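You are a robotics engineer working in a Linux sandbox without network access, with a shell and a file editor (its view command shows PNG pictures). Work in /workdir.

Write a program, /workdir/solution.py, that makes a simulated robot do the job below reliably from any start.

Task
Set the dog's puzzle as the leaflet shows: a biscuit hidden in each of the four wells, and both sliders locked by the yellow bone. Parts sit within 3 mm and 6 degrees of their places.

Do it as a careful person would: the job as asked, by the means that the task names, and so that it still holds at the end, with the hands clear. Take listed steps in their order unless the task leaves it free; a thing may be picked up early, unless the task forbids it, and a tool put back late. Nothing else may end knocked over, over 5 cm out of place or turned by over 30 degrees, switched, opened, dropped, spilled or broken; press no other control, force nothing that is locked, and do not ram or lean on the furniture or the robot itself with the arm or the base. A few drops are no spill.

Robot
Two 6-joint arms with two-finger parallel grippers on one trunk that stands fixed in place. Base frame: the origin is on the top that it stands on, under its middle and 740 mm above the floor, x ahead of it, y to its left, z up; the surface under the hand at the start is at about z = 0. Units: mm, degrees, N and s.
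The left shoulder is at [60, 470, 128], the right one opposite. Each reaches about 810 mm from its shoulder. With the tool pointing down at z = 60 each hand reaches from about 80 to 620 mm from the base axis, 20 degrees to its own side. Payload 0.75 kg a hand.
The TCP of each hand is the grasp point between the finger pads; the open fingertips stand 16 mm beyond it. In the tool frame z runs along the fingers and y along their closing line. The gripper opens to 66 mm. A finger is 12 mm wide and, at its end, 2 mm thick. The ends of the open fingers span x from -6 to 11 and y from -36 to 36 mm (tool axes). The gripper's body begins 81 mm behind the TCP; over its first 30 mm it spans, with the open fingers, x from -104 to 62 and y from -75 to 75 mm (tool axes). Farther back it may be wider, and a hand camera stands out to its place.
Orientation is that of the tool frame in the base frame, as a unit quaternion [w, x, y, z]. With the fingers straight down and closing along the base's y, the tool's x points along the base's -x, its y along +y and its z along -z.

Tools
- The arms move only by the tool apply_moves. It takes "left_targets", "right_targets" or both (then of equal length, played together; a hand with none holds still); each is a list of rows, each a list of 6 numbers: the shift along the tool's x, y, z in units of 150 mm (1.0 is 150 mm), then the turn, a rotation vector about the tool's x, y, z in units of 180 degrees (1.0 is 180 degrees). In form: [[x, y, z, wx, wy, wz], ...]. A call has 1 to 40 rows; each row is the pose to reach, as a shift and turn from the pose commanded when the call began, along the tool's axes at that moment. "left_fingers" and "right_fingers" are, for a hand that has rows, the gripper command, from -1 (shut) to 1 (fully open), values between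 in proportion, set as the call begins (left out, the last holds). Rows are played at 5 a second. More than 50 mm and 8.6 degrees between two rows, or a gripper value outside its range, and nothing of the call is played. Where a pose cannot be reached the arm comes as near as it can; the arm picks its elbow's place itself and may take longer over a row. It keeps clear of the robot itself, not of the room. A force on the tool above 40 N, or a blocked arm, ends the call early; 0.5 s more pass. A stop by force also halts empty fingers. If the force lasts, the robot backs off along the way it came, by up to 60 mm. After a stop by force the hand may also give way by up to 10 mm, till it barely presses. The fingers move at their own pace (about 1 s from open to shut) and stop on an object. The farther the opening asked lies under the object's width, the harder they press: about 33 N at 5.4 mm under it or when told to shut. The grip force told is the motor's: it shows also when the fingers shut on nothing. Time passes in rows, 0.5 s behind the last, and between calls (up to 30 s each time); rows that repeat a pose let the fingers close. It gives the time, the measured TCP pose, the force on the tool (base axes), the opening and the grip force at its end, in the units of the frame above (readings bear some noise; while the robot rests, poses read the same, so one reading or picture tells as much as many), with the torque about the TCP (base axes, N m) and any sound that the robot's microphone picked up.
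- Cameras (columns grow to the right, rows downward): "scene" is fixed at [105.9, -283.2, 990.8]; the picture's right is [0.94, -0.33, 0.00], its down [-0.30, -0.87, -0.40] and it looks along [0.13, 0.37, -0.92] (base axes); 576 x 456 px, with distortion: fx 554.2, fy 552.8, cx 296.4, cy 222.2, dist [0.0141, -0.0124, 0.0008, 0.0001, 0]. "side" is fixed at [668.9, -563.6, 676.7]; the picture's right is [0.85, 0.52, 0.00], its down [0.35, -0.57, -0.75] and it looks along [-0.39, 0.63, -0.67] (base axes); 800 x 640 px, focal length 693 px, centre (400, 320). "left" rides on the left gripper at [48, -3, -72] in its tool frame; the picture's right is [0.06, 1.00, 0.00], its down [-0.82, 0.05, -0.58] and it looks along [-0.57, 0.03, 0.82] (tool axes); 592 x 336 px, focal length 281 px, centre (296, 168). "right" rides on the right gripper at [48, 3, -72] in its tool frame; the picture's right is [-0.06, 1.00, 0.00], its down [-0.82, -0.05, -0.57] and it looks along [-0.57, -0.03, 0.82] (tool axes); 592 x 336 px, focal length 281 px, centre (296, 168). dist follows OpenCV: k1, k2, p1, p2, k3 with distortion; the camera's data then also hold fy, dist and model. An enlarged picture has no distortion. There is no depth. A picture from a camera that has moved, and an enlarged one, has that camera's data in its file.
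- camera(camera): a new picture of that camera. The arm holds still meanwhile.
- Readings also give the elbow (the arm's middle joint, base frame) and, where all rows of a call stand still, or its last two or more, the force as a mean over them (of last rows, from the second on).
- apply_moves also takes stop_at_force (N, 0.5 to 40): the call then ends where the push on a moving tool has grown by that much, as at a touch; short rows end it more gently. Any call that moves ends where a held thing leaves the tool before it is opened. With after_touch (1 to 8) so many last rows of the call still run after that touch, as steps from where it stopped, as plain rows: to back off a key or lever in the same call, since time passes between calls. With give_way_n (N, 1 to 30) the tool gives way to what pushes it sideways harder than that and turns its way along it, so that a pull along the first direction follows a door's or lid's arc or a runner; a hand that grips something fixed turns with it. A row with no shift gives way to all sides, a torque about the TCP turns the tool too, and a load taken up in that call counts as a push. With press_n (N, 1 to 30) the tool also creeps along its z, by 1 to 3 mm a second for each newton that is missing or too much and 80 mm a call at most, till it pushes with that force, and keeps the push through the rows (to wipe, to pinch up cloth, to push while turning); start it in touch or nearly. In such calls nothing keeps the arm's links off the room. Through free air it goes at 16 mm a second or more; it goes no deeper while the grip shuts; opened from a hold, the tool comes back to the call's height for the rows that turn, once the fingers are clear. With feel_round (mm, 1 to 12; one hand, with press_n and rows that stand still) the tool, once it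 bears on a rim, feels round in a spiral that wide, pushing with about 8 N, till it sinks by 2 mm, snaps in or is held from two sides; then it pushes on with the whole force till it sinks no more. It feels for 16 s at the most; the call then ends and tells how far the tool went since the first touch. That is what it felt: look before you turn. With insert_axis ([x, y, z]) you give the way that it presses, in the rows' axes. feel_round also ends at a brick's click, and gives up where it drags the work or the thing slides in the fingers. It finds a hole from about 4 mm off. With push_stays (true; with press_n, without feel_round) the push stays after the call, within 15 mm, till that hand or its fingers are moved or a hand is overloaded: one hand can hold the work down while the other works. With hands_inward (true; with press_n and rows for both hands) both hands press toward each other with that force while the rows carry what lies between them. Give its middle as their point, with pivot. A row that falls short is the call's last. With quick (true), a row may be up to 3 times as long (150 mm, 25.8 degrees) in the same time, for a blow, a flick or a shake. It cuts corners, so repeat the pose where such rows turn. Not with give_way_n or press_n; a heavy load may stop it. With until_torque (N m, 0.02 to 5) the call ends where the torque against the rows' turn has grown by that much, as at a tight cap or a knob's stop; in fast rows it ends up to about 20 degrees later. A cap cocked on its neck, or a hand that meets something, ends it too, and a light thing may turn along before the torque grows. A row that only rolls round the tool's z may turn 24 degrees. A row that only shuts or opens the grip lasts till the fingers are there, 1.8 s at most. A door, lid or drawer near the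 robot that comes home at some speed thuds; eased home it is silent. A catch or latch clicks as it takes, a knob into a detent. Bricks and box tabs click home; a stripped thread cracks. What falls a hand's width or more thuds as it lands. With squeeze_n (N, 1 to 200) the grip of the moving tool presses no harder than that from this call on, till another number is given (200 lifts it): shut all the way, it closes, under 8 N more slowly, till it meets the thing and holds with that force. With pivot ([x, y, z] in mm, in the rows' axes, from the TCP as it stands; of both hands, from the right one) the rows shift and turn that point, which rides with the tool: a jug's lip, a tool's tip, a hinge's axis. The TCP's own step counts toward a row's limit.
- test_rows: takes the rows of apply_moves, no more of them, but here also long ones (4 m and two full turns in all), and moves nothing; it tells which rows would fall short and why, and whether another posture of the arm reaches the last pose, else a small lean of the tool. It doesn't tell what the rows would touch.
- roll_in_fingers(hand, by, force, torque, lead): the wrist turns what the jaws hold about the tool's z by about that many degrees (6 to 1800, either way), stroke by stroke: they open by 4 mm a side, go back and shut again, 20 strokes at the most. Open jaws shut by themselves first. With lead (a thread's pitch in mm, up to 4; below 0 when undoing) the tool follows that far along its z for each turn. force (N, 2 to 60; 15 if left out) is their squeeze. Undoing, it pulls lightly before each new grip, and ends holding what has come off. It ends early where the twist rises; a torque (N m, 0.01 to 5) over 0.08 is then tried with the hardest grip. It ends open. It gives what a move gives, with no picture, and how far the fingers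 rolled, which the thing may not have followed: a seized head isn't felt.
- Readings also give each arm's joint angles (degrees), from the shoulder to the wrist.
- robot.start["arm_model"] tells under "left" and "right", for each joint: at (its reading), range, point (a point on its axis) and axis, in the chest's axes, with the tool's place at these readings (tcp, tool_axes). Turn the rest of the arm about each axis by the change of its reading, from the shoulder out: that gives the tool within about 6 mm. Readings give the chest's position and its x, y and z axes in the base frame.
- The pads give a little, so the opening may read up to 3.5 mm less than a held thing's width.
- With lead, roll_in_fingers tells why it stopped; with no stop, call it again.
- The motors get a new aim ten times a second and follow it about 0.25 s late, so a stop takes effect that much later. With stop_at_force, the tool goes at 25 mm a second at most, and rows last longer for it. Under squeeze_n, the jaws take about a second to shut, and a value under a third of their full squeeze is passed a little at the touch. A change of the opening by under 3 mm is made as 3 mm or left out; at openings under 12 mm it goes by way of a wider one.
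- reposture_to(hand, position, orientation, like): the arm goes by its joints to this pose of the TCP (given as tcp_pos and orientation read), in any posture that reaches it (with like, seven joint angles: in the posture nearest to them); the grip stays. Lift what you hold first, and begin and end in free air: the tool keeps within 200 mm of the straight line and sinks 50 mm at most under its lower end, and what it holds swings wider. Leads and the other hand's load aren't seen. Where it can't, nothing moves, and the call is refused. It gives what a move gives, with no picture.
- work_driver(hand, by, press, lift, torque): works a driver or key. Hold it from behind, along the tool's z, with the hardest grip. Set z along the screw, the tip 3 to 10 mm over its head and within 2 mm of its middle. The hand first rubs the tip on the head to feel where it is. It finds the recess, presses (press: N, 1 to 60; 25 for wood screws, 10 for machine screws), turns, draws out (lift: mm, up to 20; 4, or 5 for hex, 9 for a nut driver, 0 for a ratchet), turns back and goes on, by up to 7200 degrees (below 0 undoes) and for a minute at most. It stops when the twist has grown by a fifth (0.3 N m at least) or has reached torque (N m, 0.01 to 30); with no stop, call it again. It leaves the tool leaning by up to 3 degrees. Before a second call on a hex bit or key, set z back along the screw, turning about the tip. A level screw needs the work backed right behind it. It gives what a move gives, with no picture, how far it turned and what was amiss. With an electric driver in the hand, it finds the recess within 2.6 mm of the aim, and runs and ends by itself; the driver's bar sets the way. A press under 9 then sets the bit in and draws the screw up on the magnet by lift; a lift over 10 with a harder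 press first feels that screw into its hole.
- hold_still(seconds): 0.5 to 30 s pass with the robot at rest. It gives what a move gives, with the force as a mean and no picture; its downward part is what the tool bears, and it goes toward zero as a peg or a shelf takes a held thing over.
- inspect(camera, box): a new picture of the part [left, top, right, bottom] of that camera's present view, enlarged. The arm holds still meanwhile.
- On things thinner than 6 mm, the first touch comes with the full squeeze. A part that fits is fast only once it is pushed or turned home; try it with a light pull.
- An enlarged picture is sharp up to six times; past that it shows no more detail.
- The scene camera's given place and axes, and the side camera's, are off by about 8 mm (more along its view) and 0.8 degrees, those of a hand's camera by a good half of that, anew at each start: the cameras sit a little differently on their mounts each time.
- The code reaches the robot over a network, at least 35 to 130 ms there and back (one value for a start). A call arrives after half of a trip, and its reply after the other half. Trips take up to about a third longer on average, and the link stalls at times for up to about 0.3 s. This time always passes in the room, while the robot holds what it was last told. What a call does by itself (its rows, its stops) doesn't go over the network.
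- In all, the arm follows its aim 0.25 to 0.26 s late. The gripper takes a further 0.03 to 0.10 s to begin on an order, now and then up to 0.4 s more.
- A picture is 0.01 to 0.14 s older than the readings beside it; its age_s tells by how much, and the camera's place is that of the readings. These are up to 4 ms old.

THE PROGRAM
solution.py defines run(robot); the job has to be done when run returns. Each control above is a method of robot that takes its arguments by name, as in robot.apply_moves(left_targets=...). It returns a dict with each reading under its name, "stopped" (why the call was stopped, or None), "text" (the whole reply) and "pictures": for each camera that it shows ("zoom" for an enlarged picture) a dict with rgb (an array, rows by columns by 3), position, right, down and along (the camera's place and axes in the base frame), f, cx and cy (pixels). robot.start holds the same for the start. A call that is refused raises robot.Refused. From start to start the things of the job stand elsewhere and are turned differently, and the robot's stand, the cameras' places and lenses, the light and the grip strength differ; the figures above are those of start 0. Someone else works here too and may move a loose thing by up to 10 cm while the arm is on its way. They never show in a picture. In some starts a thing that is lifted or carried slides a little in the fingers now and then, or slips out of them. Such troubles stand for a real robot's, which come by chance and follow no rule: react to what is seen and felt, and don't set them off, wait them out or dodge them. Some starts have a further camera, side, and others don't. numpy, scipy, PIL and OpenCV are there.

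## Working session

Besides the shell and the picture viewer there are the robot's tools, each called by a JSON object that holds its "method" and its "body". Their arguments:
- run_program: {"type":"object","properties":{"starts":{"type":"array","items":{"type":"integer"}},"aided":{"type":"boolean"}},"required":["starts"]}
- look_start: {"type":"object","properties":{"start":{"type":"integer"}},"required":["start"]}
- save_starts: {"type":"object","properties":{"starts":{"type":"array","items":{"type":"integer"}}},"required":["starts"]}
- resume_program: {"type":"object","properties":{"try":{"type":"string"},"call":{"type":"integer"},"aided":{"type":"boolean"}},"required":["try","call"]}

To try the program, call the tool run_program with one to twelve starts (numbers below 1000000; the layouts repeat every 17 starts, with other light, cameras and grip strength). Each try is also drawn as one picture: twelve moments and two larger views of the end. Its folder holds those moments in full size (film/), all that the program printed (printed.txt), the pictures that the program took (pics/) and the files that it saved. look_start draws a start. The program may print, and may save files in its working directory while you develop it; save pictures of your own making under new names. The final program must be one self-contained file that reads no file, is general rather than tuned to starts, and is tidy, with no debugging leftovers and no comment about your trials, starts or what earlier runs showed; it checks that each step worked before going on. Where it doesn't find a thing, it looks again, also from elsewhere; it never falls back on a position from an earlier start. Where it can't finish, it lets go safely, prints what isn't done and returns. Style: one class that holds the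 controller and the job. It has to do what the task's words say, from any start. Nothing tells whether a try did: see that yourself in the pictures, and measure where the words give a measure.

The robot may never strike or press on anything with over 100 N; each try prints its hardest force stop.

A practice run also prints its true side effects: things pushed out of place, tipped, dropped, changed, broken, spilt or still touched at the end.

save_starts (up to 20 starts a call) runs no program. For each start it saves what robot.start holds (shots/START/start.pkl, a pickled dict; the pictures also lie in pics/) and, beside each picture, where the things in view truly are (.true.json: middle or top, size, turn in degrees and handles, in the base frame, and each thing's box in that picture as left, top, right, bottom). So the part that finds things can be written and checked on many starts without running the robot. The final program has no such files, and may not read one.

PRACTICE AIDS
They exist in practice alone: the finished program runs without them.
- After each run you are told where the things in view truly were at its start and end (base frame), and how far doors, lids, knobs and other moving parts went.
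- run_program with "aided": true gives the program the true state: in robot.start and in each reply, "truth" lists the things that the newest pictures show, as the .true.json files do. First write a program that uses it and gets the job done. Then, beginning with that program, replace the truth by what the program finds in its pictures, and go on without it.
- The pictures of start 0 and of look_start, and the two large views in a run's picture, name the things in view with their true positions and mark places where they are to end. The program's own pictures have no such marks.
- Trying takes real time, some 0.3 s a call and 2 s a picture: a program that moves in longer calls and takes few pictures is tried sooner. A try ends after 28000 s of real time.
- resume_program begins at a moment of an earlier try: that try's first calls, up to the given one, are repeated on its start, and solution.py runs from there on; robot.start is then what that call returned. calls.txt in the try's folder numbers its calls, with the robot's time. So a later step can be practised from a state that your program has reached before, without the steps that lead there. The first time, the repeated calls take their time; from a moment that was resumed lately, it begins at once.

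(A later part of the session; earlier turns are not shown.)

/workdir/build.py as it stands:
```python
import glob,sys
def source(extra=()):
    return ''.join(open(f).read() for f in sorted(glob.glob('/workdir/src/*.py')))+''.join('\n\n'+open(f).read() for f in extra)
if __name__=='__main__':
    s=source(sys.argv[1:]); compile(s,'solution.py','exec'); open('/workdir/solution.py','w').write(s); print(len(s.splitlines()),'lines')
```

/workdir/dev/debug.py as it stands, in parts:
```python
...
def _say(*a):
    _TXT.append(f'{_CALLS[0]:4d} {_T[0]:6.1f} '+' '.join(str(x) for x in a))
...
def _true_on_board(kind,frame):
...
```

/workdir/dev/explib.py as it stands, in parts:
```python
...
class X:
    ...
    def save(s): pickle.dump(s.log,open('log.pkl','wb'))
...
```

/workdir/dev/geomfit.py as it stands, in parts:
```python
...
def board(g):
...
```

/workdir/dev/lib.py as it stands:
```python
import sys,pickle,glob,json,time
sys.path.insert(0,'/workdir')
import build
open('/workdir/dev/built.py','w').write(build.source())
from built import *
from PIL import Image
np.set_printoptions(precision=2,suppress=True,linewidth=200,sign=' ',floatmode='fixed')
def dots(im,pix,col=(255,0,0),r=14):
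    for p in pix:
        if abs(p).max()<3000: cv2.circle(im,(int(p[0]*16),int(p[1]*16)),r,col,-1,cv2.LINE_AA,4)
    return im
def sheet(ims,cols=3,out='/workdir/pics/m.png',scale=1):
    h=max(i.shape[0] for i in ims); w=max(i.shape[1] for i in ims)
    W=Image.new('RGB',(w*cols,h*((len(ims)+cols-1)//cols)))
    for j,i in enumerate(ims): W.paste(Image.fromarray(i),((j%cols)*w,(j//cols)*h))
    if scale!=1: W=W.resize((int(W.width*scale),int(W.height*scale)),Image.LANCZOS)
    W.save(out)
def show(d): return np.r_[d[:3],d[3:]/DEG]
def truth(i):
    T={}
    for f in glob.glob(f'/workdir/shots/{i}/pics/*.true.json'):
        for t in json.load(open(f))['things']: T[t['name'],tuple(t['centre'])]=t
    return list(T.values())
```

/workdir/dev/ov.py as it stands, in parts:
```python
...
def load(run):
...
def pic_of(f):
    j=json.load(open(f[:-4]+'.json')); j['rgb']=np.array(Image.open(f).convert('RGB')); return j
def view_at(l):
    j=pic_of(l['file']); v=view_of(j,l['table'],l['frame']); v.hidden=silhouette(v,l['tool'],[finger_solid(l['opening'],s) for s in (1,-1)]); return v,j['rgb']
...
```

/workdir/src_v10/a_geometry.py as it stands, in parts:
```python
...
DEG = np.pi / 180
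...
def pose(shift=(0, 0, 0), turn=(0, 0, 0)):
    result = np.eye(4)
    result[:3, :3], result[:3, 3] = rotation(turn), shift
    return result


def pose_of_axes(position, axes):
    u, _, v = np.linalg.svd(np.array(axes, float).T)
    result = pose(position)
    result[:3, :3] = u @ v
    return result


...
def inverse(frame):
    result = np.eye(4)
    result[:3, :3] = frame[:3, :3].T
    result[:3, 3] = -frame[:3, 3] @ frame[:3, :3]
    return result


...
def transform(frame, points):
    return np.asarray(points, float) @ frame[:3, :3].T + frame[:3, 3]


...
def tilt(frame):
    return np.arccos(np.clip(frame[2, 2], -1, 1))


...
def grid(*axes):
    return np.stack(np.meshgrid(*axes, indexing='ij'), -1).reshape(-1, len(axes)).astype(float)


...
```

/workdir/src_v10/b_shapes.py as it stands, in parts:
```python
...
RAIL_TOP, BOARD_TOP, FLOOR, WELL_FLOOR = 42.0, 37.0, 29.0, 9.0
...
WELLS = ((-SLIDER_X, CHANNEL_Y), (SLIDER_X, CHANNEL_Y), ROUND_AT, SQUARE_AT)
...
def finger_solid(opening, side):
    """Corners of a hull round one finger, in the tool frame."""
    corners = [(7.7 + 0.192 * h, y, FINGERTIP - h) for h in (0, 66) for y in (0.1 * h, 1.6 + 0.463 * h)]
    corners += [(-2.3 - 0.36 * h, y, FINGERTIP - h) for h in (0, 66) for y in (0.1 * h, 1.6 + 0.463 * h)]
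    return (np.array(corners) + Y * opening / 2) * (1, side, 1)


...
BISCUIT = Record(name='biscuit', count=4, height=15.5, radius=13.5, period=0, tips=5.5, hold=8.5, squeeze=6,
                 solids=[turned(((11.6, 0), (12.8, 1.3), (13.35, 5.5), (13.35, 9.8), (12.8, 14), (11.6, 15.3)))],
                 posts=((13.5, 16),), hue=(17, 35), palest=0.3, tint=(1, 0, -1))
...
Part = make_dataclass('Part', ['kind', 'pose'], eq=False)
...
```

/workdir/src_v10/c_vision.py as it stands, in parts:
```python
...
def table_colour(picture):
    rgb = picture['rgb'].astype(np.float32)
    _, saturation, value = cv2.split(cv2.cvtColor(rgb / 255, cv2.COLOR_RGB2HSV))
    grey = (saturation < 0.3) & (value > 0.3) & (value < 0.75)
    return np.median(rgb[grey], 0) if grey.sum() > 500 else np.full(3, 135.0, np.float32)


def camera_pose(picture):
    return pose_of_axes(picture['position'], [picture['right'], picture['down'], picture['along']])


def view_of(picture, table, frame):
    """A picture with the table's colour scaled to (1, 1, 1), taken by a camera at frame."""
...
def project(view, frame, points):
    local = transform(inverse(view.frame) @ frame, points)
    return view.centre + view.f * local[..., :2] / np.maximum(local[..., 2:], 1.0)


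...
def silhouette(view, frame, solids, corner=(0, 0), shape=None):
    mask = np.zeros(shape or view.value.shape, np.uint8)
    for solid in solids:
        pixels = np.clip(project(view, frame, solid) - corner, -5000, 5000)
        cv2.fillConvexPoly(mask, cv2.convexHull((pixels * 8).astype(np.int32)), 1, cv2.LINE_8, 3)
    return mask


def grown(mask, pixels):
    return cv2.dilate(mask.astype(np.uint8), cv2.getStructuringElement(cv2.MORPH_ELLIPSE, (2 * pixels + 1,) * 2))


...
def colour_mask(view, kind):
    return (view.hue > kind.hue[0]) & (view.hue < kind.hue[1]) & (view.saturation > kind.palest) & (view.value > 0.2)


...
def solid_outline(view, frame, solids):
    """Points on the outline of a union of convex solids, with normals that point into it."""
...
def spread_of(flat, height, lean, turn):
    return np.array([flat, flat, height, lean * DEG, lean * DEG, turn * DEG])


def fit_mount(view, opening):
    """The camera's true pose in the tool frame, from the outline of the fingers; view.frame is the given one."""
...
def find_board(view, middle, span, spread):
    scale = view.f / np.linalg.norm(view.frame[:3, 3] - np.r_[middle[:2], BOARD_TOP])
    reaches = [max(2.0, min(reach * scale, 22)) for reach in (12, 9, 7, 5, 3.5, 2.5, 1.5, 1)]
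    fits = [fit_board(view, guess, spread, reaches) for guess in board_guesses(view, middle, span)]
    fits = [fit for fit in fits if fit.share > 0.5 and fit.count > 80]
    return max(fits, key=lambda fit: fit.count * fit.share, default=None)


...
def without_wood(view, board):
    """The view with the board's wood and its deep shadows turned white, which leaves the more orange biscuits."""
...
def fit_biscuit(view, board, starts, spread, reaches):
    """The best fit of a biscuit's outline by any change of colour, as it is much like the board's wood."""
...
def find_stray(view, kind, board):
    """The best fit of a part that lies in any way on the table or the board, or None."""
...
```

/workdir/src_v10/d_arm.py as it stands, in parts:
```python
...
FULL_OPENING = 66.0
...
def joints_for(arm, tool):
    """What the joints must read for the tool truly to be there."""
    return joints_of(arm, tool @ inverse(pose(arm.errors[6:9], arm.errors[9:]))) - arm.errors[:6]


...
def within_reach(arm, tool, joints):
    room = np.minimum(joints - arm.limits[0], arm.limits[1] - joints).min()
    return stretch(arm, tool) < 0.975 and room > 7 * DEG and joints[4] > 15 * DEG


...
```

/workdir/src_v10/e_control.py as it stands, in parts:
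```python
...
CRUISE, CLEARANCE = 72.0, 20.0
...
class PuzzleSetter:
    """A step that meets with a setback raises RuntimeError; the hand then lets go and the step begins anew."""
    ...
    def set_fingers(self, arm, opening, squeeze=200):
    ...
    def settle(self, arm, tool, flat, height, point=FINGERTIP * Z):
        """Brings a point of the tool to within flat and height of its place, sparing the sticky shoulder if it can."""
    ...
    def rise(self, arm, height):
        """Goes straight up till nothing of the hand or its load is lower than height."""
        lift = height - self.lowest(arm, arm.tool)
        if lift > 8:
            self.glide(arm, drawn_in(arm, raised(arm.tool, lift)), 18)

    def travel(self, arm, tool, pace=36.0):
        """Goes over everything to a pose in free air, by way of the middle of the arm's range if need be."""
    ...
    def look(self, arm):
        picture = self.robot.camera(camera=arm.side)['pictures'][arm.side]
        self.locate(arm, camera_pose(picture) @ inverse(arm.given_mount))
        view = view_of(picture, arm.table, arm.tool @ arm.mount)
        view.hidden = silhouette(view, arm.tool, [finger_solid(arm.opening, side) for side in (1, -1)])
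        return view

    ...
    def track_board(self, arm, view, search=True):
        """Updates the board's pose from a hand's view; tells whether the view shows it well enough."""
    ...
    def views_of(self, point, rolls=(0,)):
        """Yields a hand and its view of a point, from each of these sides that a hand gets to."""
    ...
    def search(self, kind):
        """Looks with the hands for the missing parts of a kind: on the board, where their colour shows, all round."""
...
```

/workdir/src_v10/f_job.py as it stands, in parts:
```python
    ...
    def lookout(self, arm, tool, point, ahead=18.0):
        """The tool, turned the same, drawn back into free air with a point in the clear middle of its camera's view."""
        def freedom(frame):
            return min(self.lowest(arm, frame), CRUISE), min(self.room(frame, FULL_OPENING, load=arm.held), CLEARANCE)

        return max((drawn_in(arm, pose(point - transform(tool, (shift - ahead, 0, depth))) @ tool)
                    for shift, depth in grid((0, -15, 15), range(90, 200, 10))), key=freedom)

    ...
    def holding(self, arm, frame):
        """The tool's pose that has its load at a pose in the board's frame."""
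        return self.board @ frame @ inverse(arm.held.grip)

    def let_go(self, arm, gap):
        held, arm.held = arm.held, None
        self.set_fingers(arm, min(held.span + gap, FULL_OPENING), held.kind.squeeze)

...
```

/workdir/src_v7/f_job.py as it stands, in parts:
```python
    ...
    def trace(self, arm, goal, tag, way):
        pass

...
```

View /tmp/a.png

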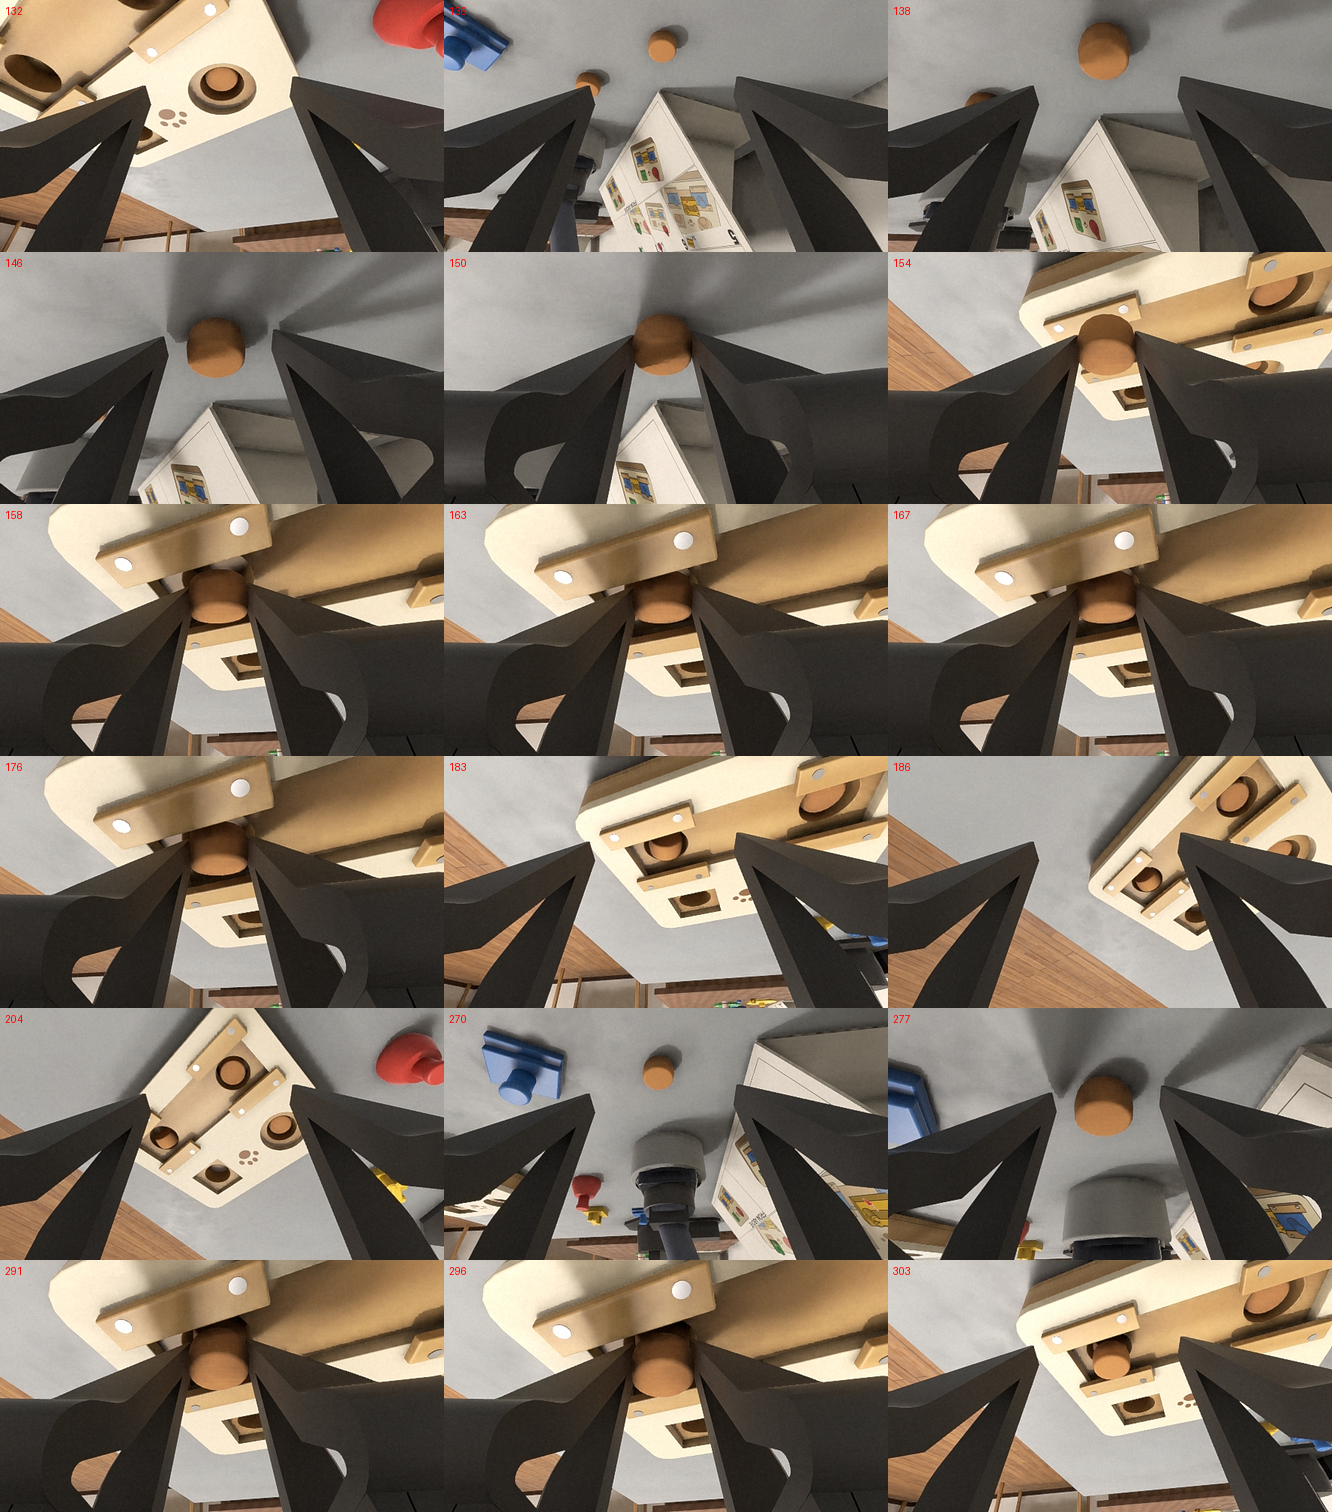

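```bash
cd /workdir && python3 - <<'E'
from PIL import Image,ImageDraw
N='150 154 158 163 167 176 282 285 288 291'.split()
W=Image.new('RGB',(280*5,280*3))
for i,n in enumerate(N):
    m=Image.open(f'runs/037_start2007/pics/{n}_right.png').convert('RGB').crop((222,55,362,195)).resize((280,280),Image.BICUBIC); ImageDraw.Draw(m).text((5,5),n,fill=(255,0,0))
    W.paste(m,((i%5)*280,(i//5)*280))
for i,(n,x,y) in enumerate((('183_right',295,120),('186_right',345,165),('204_right',218,175),('191_left',0,0),('194_left',0,0))):
    m=Image.open(f'runs/037_start2007/pics/{n}.png').convert('RGB')
    m=m.crop((x-45,y-45,x+45,y+45)).resize((280,280),Image.BICUBIC) if x else m.crop((130,0,466,336)).resize((280,280)); ImageDraw.Draw(m).text((5,5),n,fill=(255,0,0)); W.paste(m,(i*280,560))
W.save('/tmp/a.png')
E
cat dev/exp_drop.py
```

```text
_rng=np.random.default_rng(int(time.time()*1000)%100000)
_dropped=set()
_carry=PuzzleSetter.carry
def _carry2(self,arm,entry):
    goal=_carry(self,arm,entry); kind=arm.held.kind
    if kind.name not in _dropped and kind.name in DROP:
        _dropped.add(kind.name)
        share=_rng.uniform(0,1)
        over=raised(goal,_rng.uniform(25,70)); over[:2,3]+=_rng.normal(0,1,2)*(12 if share<.5 else 45)
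        tool=drawn_in(arm,self.holding(arm,over)); self.travel(arm,tool)
        _say('NOTE DROP',kind.name,_f(over[:3,3]))
        self.set_fingers(arm,arm.held.span+14); self.set_fingers(arm,0)
        self.check_grip(arm,self.look(arm))
    return goal
PuzzleSetter.carry=_carry2
DROP=(['biscuit','biscuit','biscuit','slider','bone','round cover','square cover'][_rng.integers(7)],)
```

View /tmp/a.png

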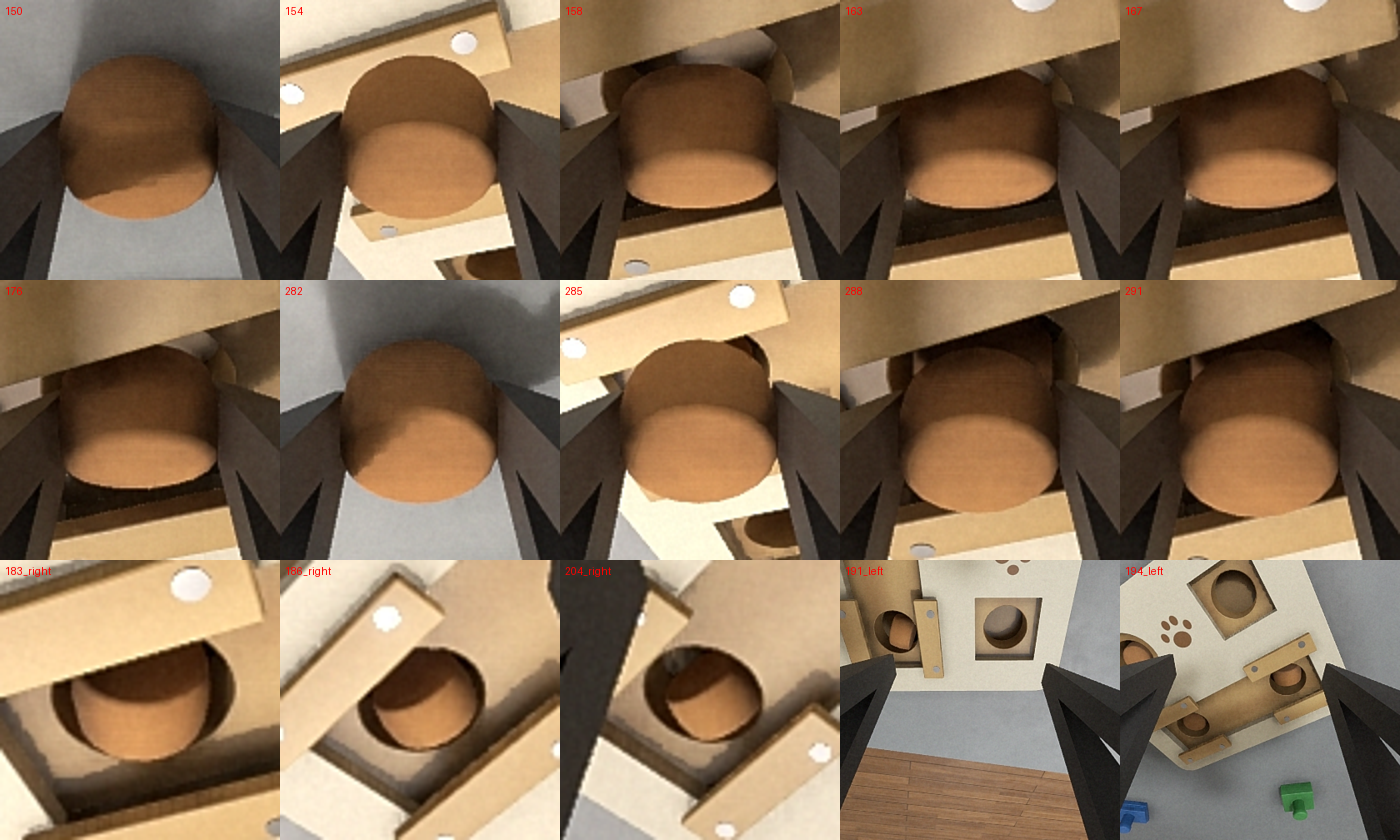

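```bash
cd /workdir/dev && cat > t_tilt.py <<'E'
from ov import *
import os,re
def tilt_fit(view,board,tool,grip):
    starts=[tool@pose((x,0,z+13),Y*t*DEG)@pose(-13*Z)@grip for x,z,t in grid((-2,0,2),(-1.5,1.5),range(-36,37,12))]
    return fit_biscuit(view,board,starts,spread_of(0.7,0.7,4,0.01),(3,2,2))
if __name__=='__main__':
  out=[]
  for d in sorted(sum((glob.glob(f'/workdir/runs/{a}_start*') for a in sys.argv[1:]),[])):
    run=d.split('/')[-1]; L,m=load(run)
    for c,l in L.items():
        if l['held'] and l['held'][0]=='biscuit':
            v,im=view_at(l); g=l['held'][1]
            a=fit_biscuit(v,l['board'],[l['tool']@g],spread_of(0.15,0.15,0.2,0.01),(2,2))
            b=tilt_fit(v,l['board'],l['tool'],g); t=tilt(inverse(l['tool']@g)@b.pose)/DEG
            out.append((run,c,a.share,a.count,b.share,b.count,t))
            if a.share<0.75 or t>8 and b.share>a.share+0.05: print(run,c,'tight %.2f %d wide %.2f %d tilt %.0f'%out[-1][2:],flush=True)
  A=np.array([o[2:] for o in out]); print(len(A),np.percentile(A,[1,5,25,50,95,99],axis=0)); pickle.dump(out,open(f'tilt_{sys.argv[1]}.pkl','wb'))
E
(OMP_NUM_THREADS=1 python3 t_tilt.py 033 034 > /tmp/t1.txt &); sleep 2; time OMP_NUM_THREADS=1 python3 t_tilt.py 036 031 030; sleep 20; cat /tmp/t1.txt
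python3 - <<'E'
import glob,re,numpy as np
R=[]
for f in glob.glob('/workdir/runs/03[0-6]_start*/trace.txt'):
    T=open(f).read().splitlines(); on=False
    for t in T:
        if 'PLAN' in t: on='biscuit' in t and 'RELAY' not in t
        m=re.search(r'travel 14 miss \[(.*?)\] low (\S+) stretch (\S+)',t)
        if on and m: R.append([*map(float,m.group(1).split()),float(m.group(2)),float(m.group(3))]); on=False
R=np.array(R); print(len(R)); print(np.percentile(np.c_[np.hypot(R[:,0],R[:,1]),R[:,2:]],[0,1,5,50,95,99,100],axis=0).round(1))
E
```

```text
030_start1001 43 tight 0.71 65 wide 0.98 92 tilt 9
030_start1001 161 tight 0.25 26 wide 0.35 37 tilt 3
030_start1001 187 tight 0.19 20 wide 0.39 42 tilt 14
030_start1001 220 tight 0.28 30 wide 0.36 39 tilt 11
030_start1001 235 tight 0.28 24 wide 0.98 80 tilt 0
030_start1007 145 tight 0.15 16 wide 0.27 28 tilt 12
030_start1007 150 tight 0.20 19 wide 0.40 40 tilt 26
030_start1007 152 tight 0.17 19 wide 0.27 27 tilt 23
030_start1007 160 tight 0.03 3 wide 1.00 89 tilt 2
030_start1007 209 tight 0.36 31 wide 0.65 54 tilt 9
030_start1009 42 tight 0.04 3 wide 0.97 77 tilt 1
030_start1009 83 tight 0.86 68 wide 0.96 77 tilt 10
030_start1009 110 tight 0.30 22 wide 0.41 40 tilt 25
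030_start1012 107 tight 0.17 20 wide 0.31 32 tilt 25
030_start1012 110 tight 0.12 14 wide 0.29 32 tilt 36
030_start1012 133 tight 0.22 25 wide 0.20 22 tilt 36
030_start1012 176 tight 0.18 17 wide 0.33 35 tilt 35
030_start1012 178 tight 0.24 27 wide 0.26 30 tilt 35
033_start100 44 tight 0.69 51 wide 0.99 74 tilt 24
033_start85 127 tight 0.12 10 wide 1.00 85 tilt 0
033_start85 165 tight 0.15 13 wide 0.99 90 tilt 0
033_start86 99 tight 0.92 91 wide 1.00 100 tilt 9
033_start87 83 tight 0.84 70 wide 0.95 81 tilt 30
033_start89 120 tight 0.23 21 wide 0.96 90 tilt 4
033_start89 173 tight 0.59 55 wide 0.95 90 tilt 2
033_start90 78 tight 0.34 30 wide 0.94 83 tilt 13
236
[[  0.1 -10.   32.    0.5]
 [  0.2  -9.   34.    0.5]
 [  0.4  -7.7  35.    0.6]
 [  1.4  -2.3  41.    0.8]
 [  3.6   1.6  45.    0.9]
 [  4.6   4.4  47.    1. ]
 [  5.1   5.9  49.    1. ]]Traceback (most recent call last):
  File "/workdir/dev/t_tilt.py", line 9, in <module>
    run=d.split('/')[-1]; L,m=load(run)
                              ~~~~^^^^^
  File "/workdir/dev/ov.py", line 4, in load
    d=f'/workdir/runs/{run}'; L=pickle.load(open(d+'/looks.pkl','rb'))
                                            ~~~~^^^^^^^^^^^^^^^^^^^^^
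FileNotFoundError: [Errno 2] No such file or directory: '/workdir/runs/031_start0/looks.pkl'

real	0m23.636s
user	0m14.178s
sys	0m0.229s
```

```bash
cd /workdir/dev && cat /tmp/t1.txt | tail -12; cat > t_tilt2.py <<'E'
from t_tilt import *
ims=[]
for a in sys.argv[1:]:
    run,c=a.split(':'); L,m=load(run); ks=sorted(L); i=ks.index(int(c))
    for k in ks[i-1:i+2]:
        l=L[k]; v,im=view_at(l); big=cv2.resize(im[55:195,222:362],None,fx=1.6,fy=1.6,interpolation=cv2.INTER_CUBIC)
        cv2.putText(big,f'{run[4:]} {k}',(3,12),0,.45,(255,0,0),1); ims.append(big)
sheet(ims,6)
E
python3 t_tilt2.py 033_start100:44 033_start87:83 033_start90:78 030_start1001:43 030_start1009:83 033_start86:99 033_start85:127 033_start89:120
```

```text
033_start85 127 tight 0.12 10 wide 1.00 85 tilt 0
033_start85 165 tight 0.15 13 wide 0.99 90 tilt 0
033_start86 99 tight 0.92 91 wide 1.00 100 tilt 9
033_start87 83 tight 0.84 70 wide 0.95 81 tilt 30
033_start89 120 tight 0.23 21 wide 0.96 90 tilt 4
033_start89 173 tight 0.59 55 wide 0.95 90 tilt 2
033_start90 78 tight 0.34 30 wide 0.94 83 tilt 13
033_start92 56 tight 0.91 81 wide 0.97 87 tilt 11
033_start92 116 tight 0.84 74 wide 0.98 86 tilt 12
033_start92 121 tight 0.92 81 wide 0.98 87 tilt 10
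033_start92 218 tight 0.24 21 wide 0.98 91 tilt 4
033_start94 62 tight 0.94 75 wide 1.00 83 tilt 38
```

View /workdir/pics/m.png

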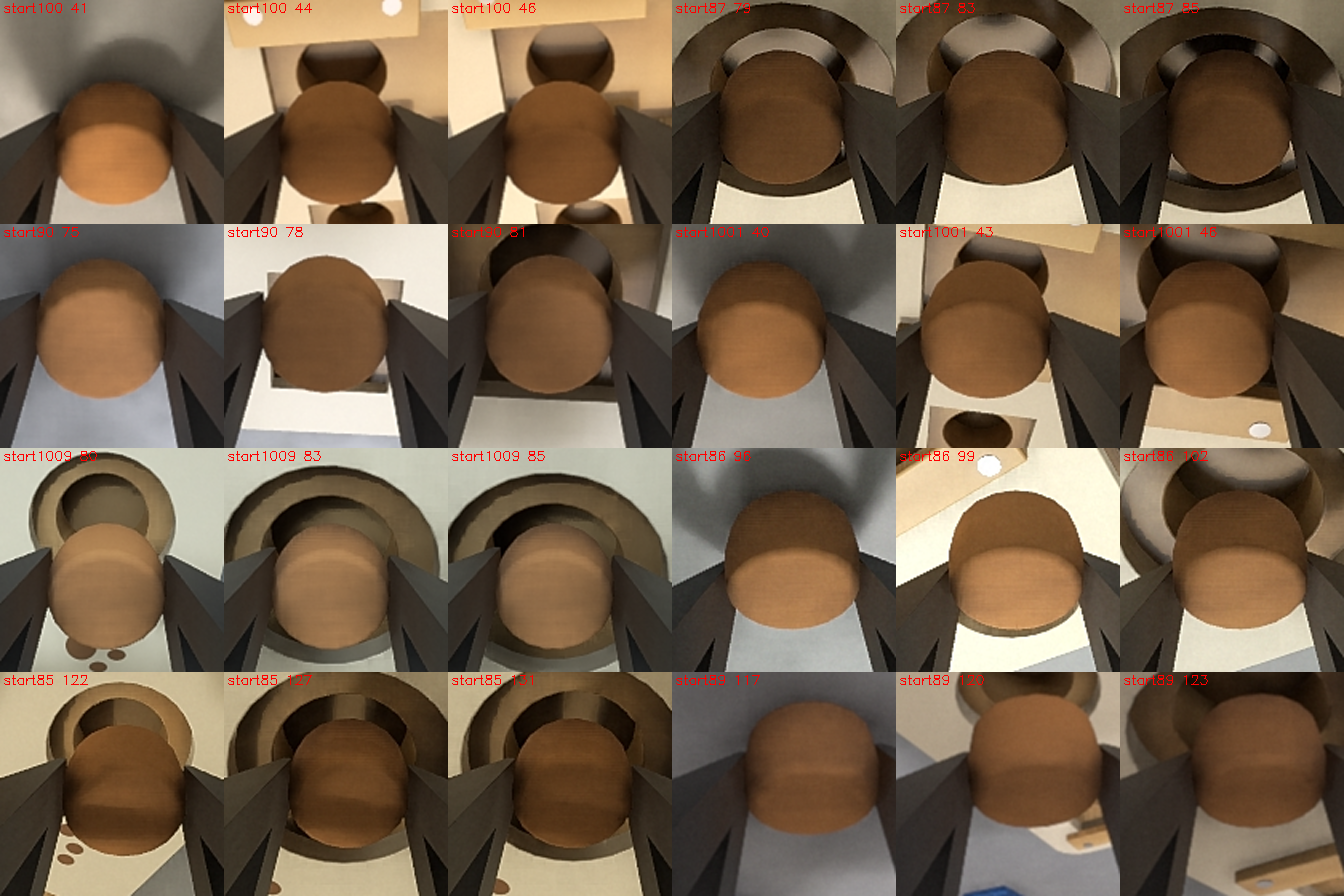

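```bash
cd /workdir/dev && cat > t_edge.py <<'E'
from ov import *
d='/workdir/runs/037_start2007/pics/'
def setup(side,ns):
    tab=table_colour(pic_of(d+f'000_{side}.png')); P=[pic_of(d+f'{n}_{side}.png') for n in ns]
    s=1 if side=='left' else -1
    given=pose_of_axes((48,-3*s,-72),[(0.06*s,1,0),(-0.82,0.05*s,-0.575),(-0.57,0.03*s,0.82)])
    f=fit_mount(view_of({**P[-1],'rgb':np.max([p['rgb'] for p in P],0)},tab,given),66.1)
    return tab,given,inverse(f.pose)@given
S=dict(left=setup('left',('004','009','014')),right=setup('right',('019','023','028')))
B=pose((352,49,0),Z*12*DEG)
def get(n,opening=66.1):
    side=n.split('_')[1]; tab,given,mount=S[side]; j=pic_of(d+n+'.png'); tool=camera_pose(j)@inverse(given)
    v=view_of(j,tab,tool@mount); v.hidden=silhouette(v,tool,[finger_solid(opening,s) for s in (1,-1)])
    f=find_board(v,B[:3,3],60,spread_of(30,15,4,8))
    if f:
        c=B@inverse(f.pose); v.frame=c@v.frame; tool=c@tool
    return v,j['rgb'].copy(),tool,f
if __name__=='__main__':
    ims=[]
    for n in '183_right 186_right 191_left 194_left 204_right 213_right 258_right 267_right'.split():
        v,im,tool,f=get(n); w=v.hidden.copy()
        for k in (0,2): v.hidden=v.hidden|grown(silhouette(v,B@pose((*WELLS[k],9)),BISCUIT.solids),1)
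        s=find_stray(v,BISCUIT,B)
        c=project(v,B,np.array([55.5,-40,28.])).astype(int); big=cv2.resize(im,None,fx=3,fy=3,interpolation=cv2.INTER_CUBIC)
        if s:
            at=inverse(B)@s.pose; print(n,transform(at,Z*7.65),'axis',at[:3,2],'%.2f %.2f %.2f'%(s.share,s.match,s.seen)); dots(big,solid_outline(v,s.pose,BISCUIT.solids)[1]*3+1,(0,255,255),14)
        else: print(n,None)
        big=cv2.copyMakeBorder(big,200,200,200,200,0); ims.append(big[c[1]*3+60:c[1]*3+340,c[0]*3+60:c[0]*3+340])
        m=colour_mask(without_wood(v,B),BISCUIT).astype(np.uint8)*255; m=cv2.copyMakeBorder(cv2.resize(np.dstack([m]*3),None,fx=3,fy=3,interpolation=0),200,200,200,200,0); ims.append(m[c[1]*3+60:c[1]*3+340,c[0]*3+60:c[0]*3+340])
    sheet(ims,6,scale=0.8)
E
OMP_NUM_THREADS=1 python3 t_edge.py
```

```text
183_right None
186_right None
191_left None
194_left None
204_right None
213_right None
258_right None
267_right None
```

View /workdir/pics/m.png

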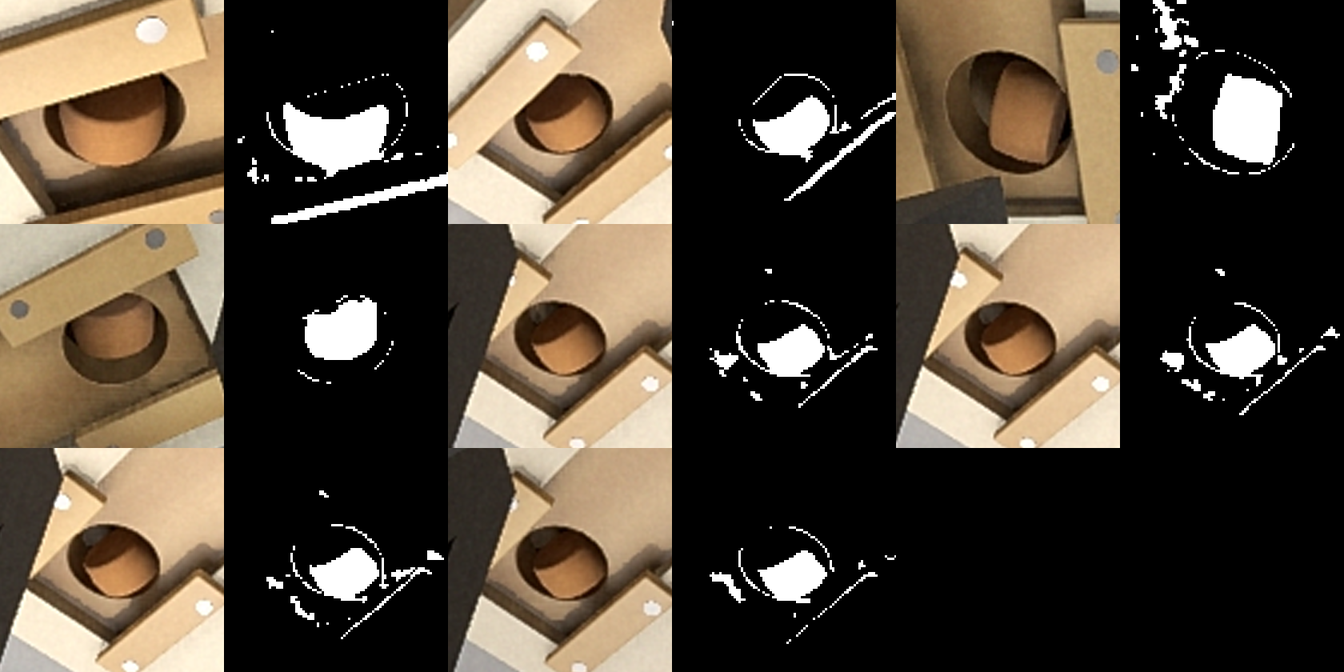

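```bash
cd /workdir && cat > dev/exp_fall.py <<'E'
_rng=np.random.default_rng(int(time.time()*1000)%100000)
class _Stop(BaseException): pass
_RES=[]
def _lower(self,arm,goal):
    a=_rng.uniform(0,2*np.pi); off=_rng.uniform(4,11); tip=_rng.choice([0,0,20,-20,30,-30])
    over=pose((off*np.cos(a),off*np.sin(a),_rng.uniform(18,45)))@goal
    tool=self.holding(arm,over); tipped=tool@pose(Z*13,Y*tip*DEG)@pose(-13*Z)
    if within_reach(arm,tipped,joints_for(arm,tipped)): tool=tipped
    else: tip=0
    self.travel(arm,tool,14); self.settle(arm,tool,2,4)
    self.let_go(arm,14); self.rise(arm,CRUISE); self.set_fingers(arm,FULL_OPENING)
    point=transform(self.board,(*goal[:2,3],FLOOR)); k=int(np.linalg.norm(goal[:2,3]-np.array(WELLS),axis=1).argmin())
    self.travel(arm,self.lookout(arm,arm.tool,point),20); calls=[]
    for arm2,view in chain([(arm,self.look(arm))],self.views_of(point,(0,60,-60))):
        ok=self.track_board(arm2,view); calls.append((_CALLS[0],ok,self.board.copy(),_TRUTH[0]))
    _RES.append(dict(well=k,off=off,tip=tip,calls=calls))
    self.places[k].part=Part(BISCUIT,self.places[k].rest)
    _say('NOTE fell',k,tip,_true_on_board(BISCUIT,self.places[k].rest))
    if all(p.part for p in self.places[:4]): raise _Stop
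PuzzleSetter.lower_biscuit=_lower
_lg=PuzzleSetter.let_go
PuzzleSetter.let_go=lambda s,arm,gap: arm.held and _lg(s,arm,gap)
PuzzleSetter.inspect=lambda *a:None
_run2=run
def run(robot):
    try: _run2(robot)
    except _Stop: pass
    pickle.dump(_RES,open('fall.pkl','wb')); open('trace.txt','w').write('\n'.join(_TXT)+'\n'); pickle.dump(_LOG,open('looks.pkl','wb'))
E
python3 build.py dev/debug.py dev/exp_fall.py; python3 -c "
import json;print([t for t in json.load(open('shots/0/pics/000_scene.true.json'))['things'] if 'biscuit' in t['name']][0])"
```

```text
1927 lines
{'name': 'dog biscuit', 'centre': [188.0, 38.0, 8.0], 'size': [26.0, 26.0, 16.0], 'yaw': -76.0, 'tilt': 0, 'foot_top_z': [0.0, 16.0], 'box': [283, 263, 297, 278]}
```

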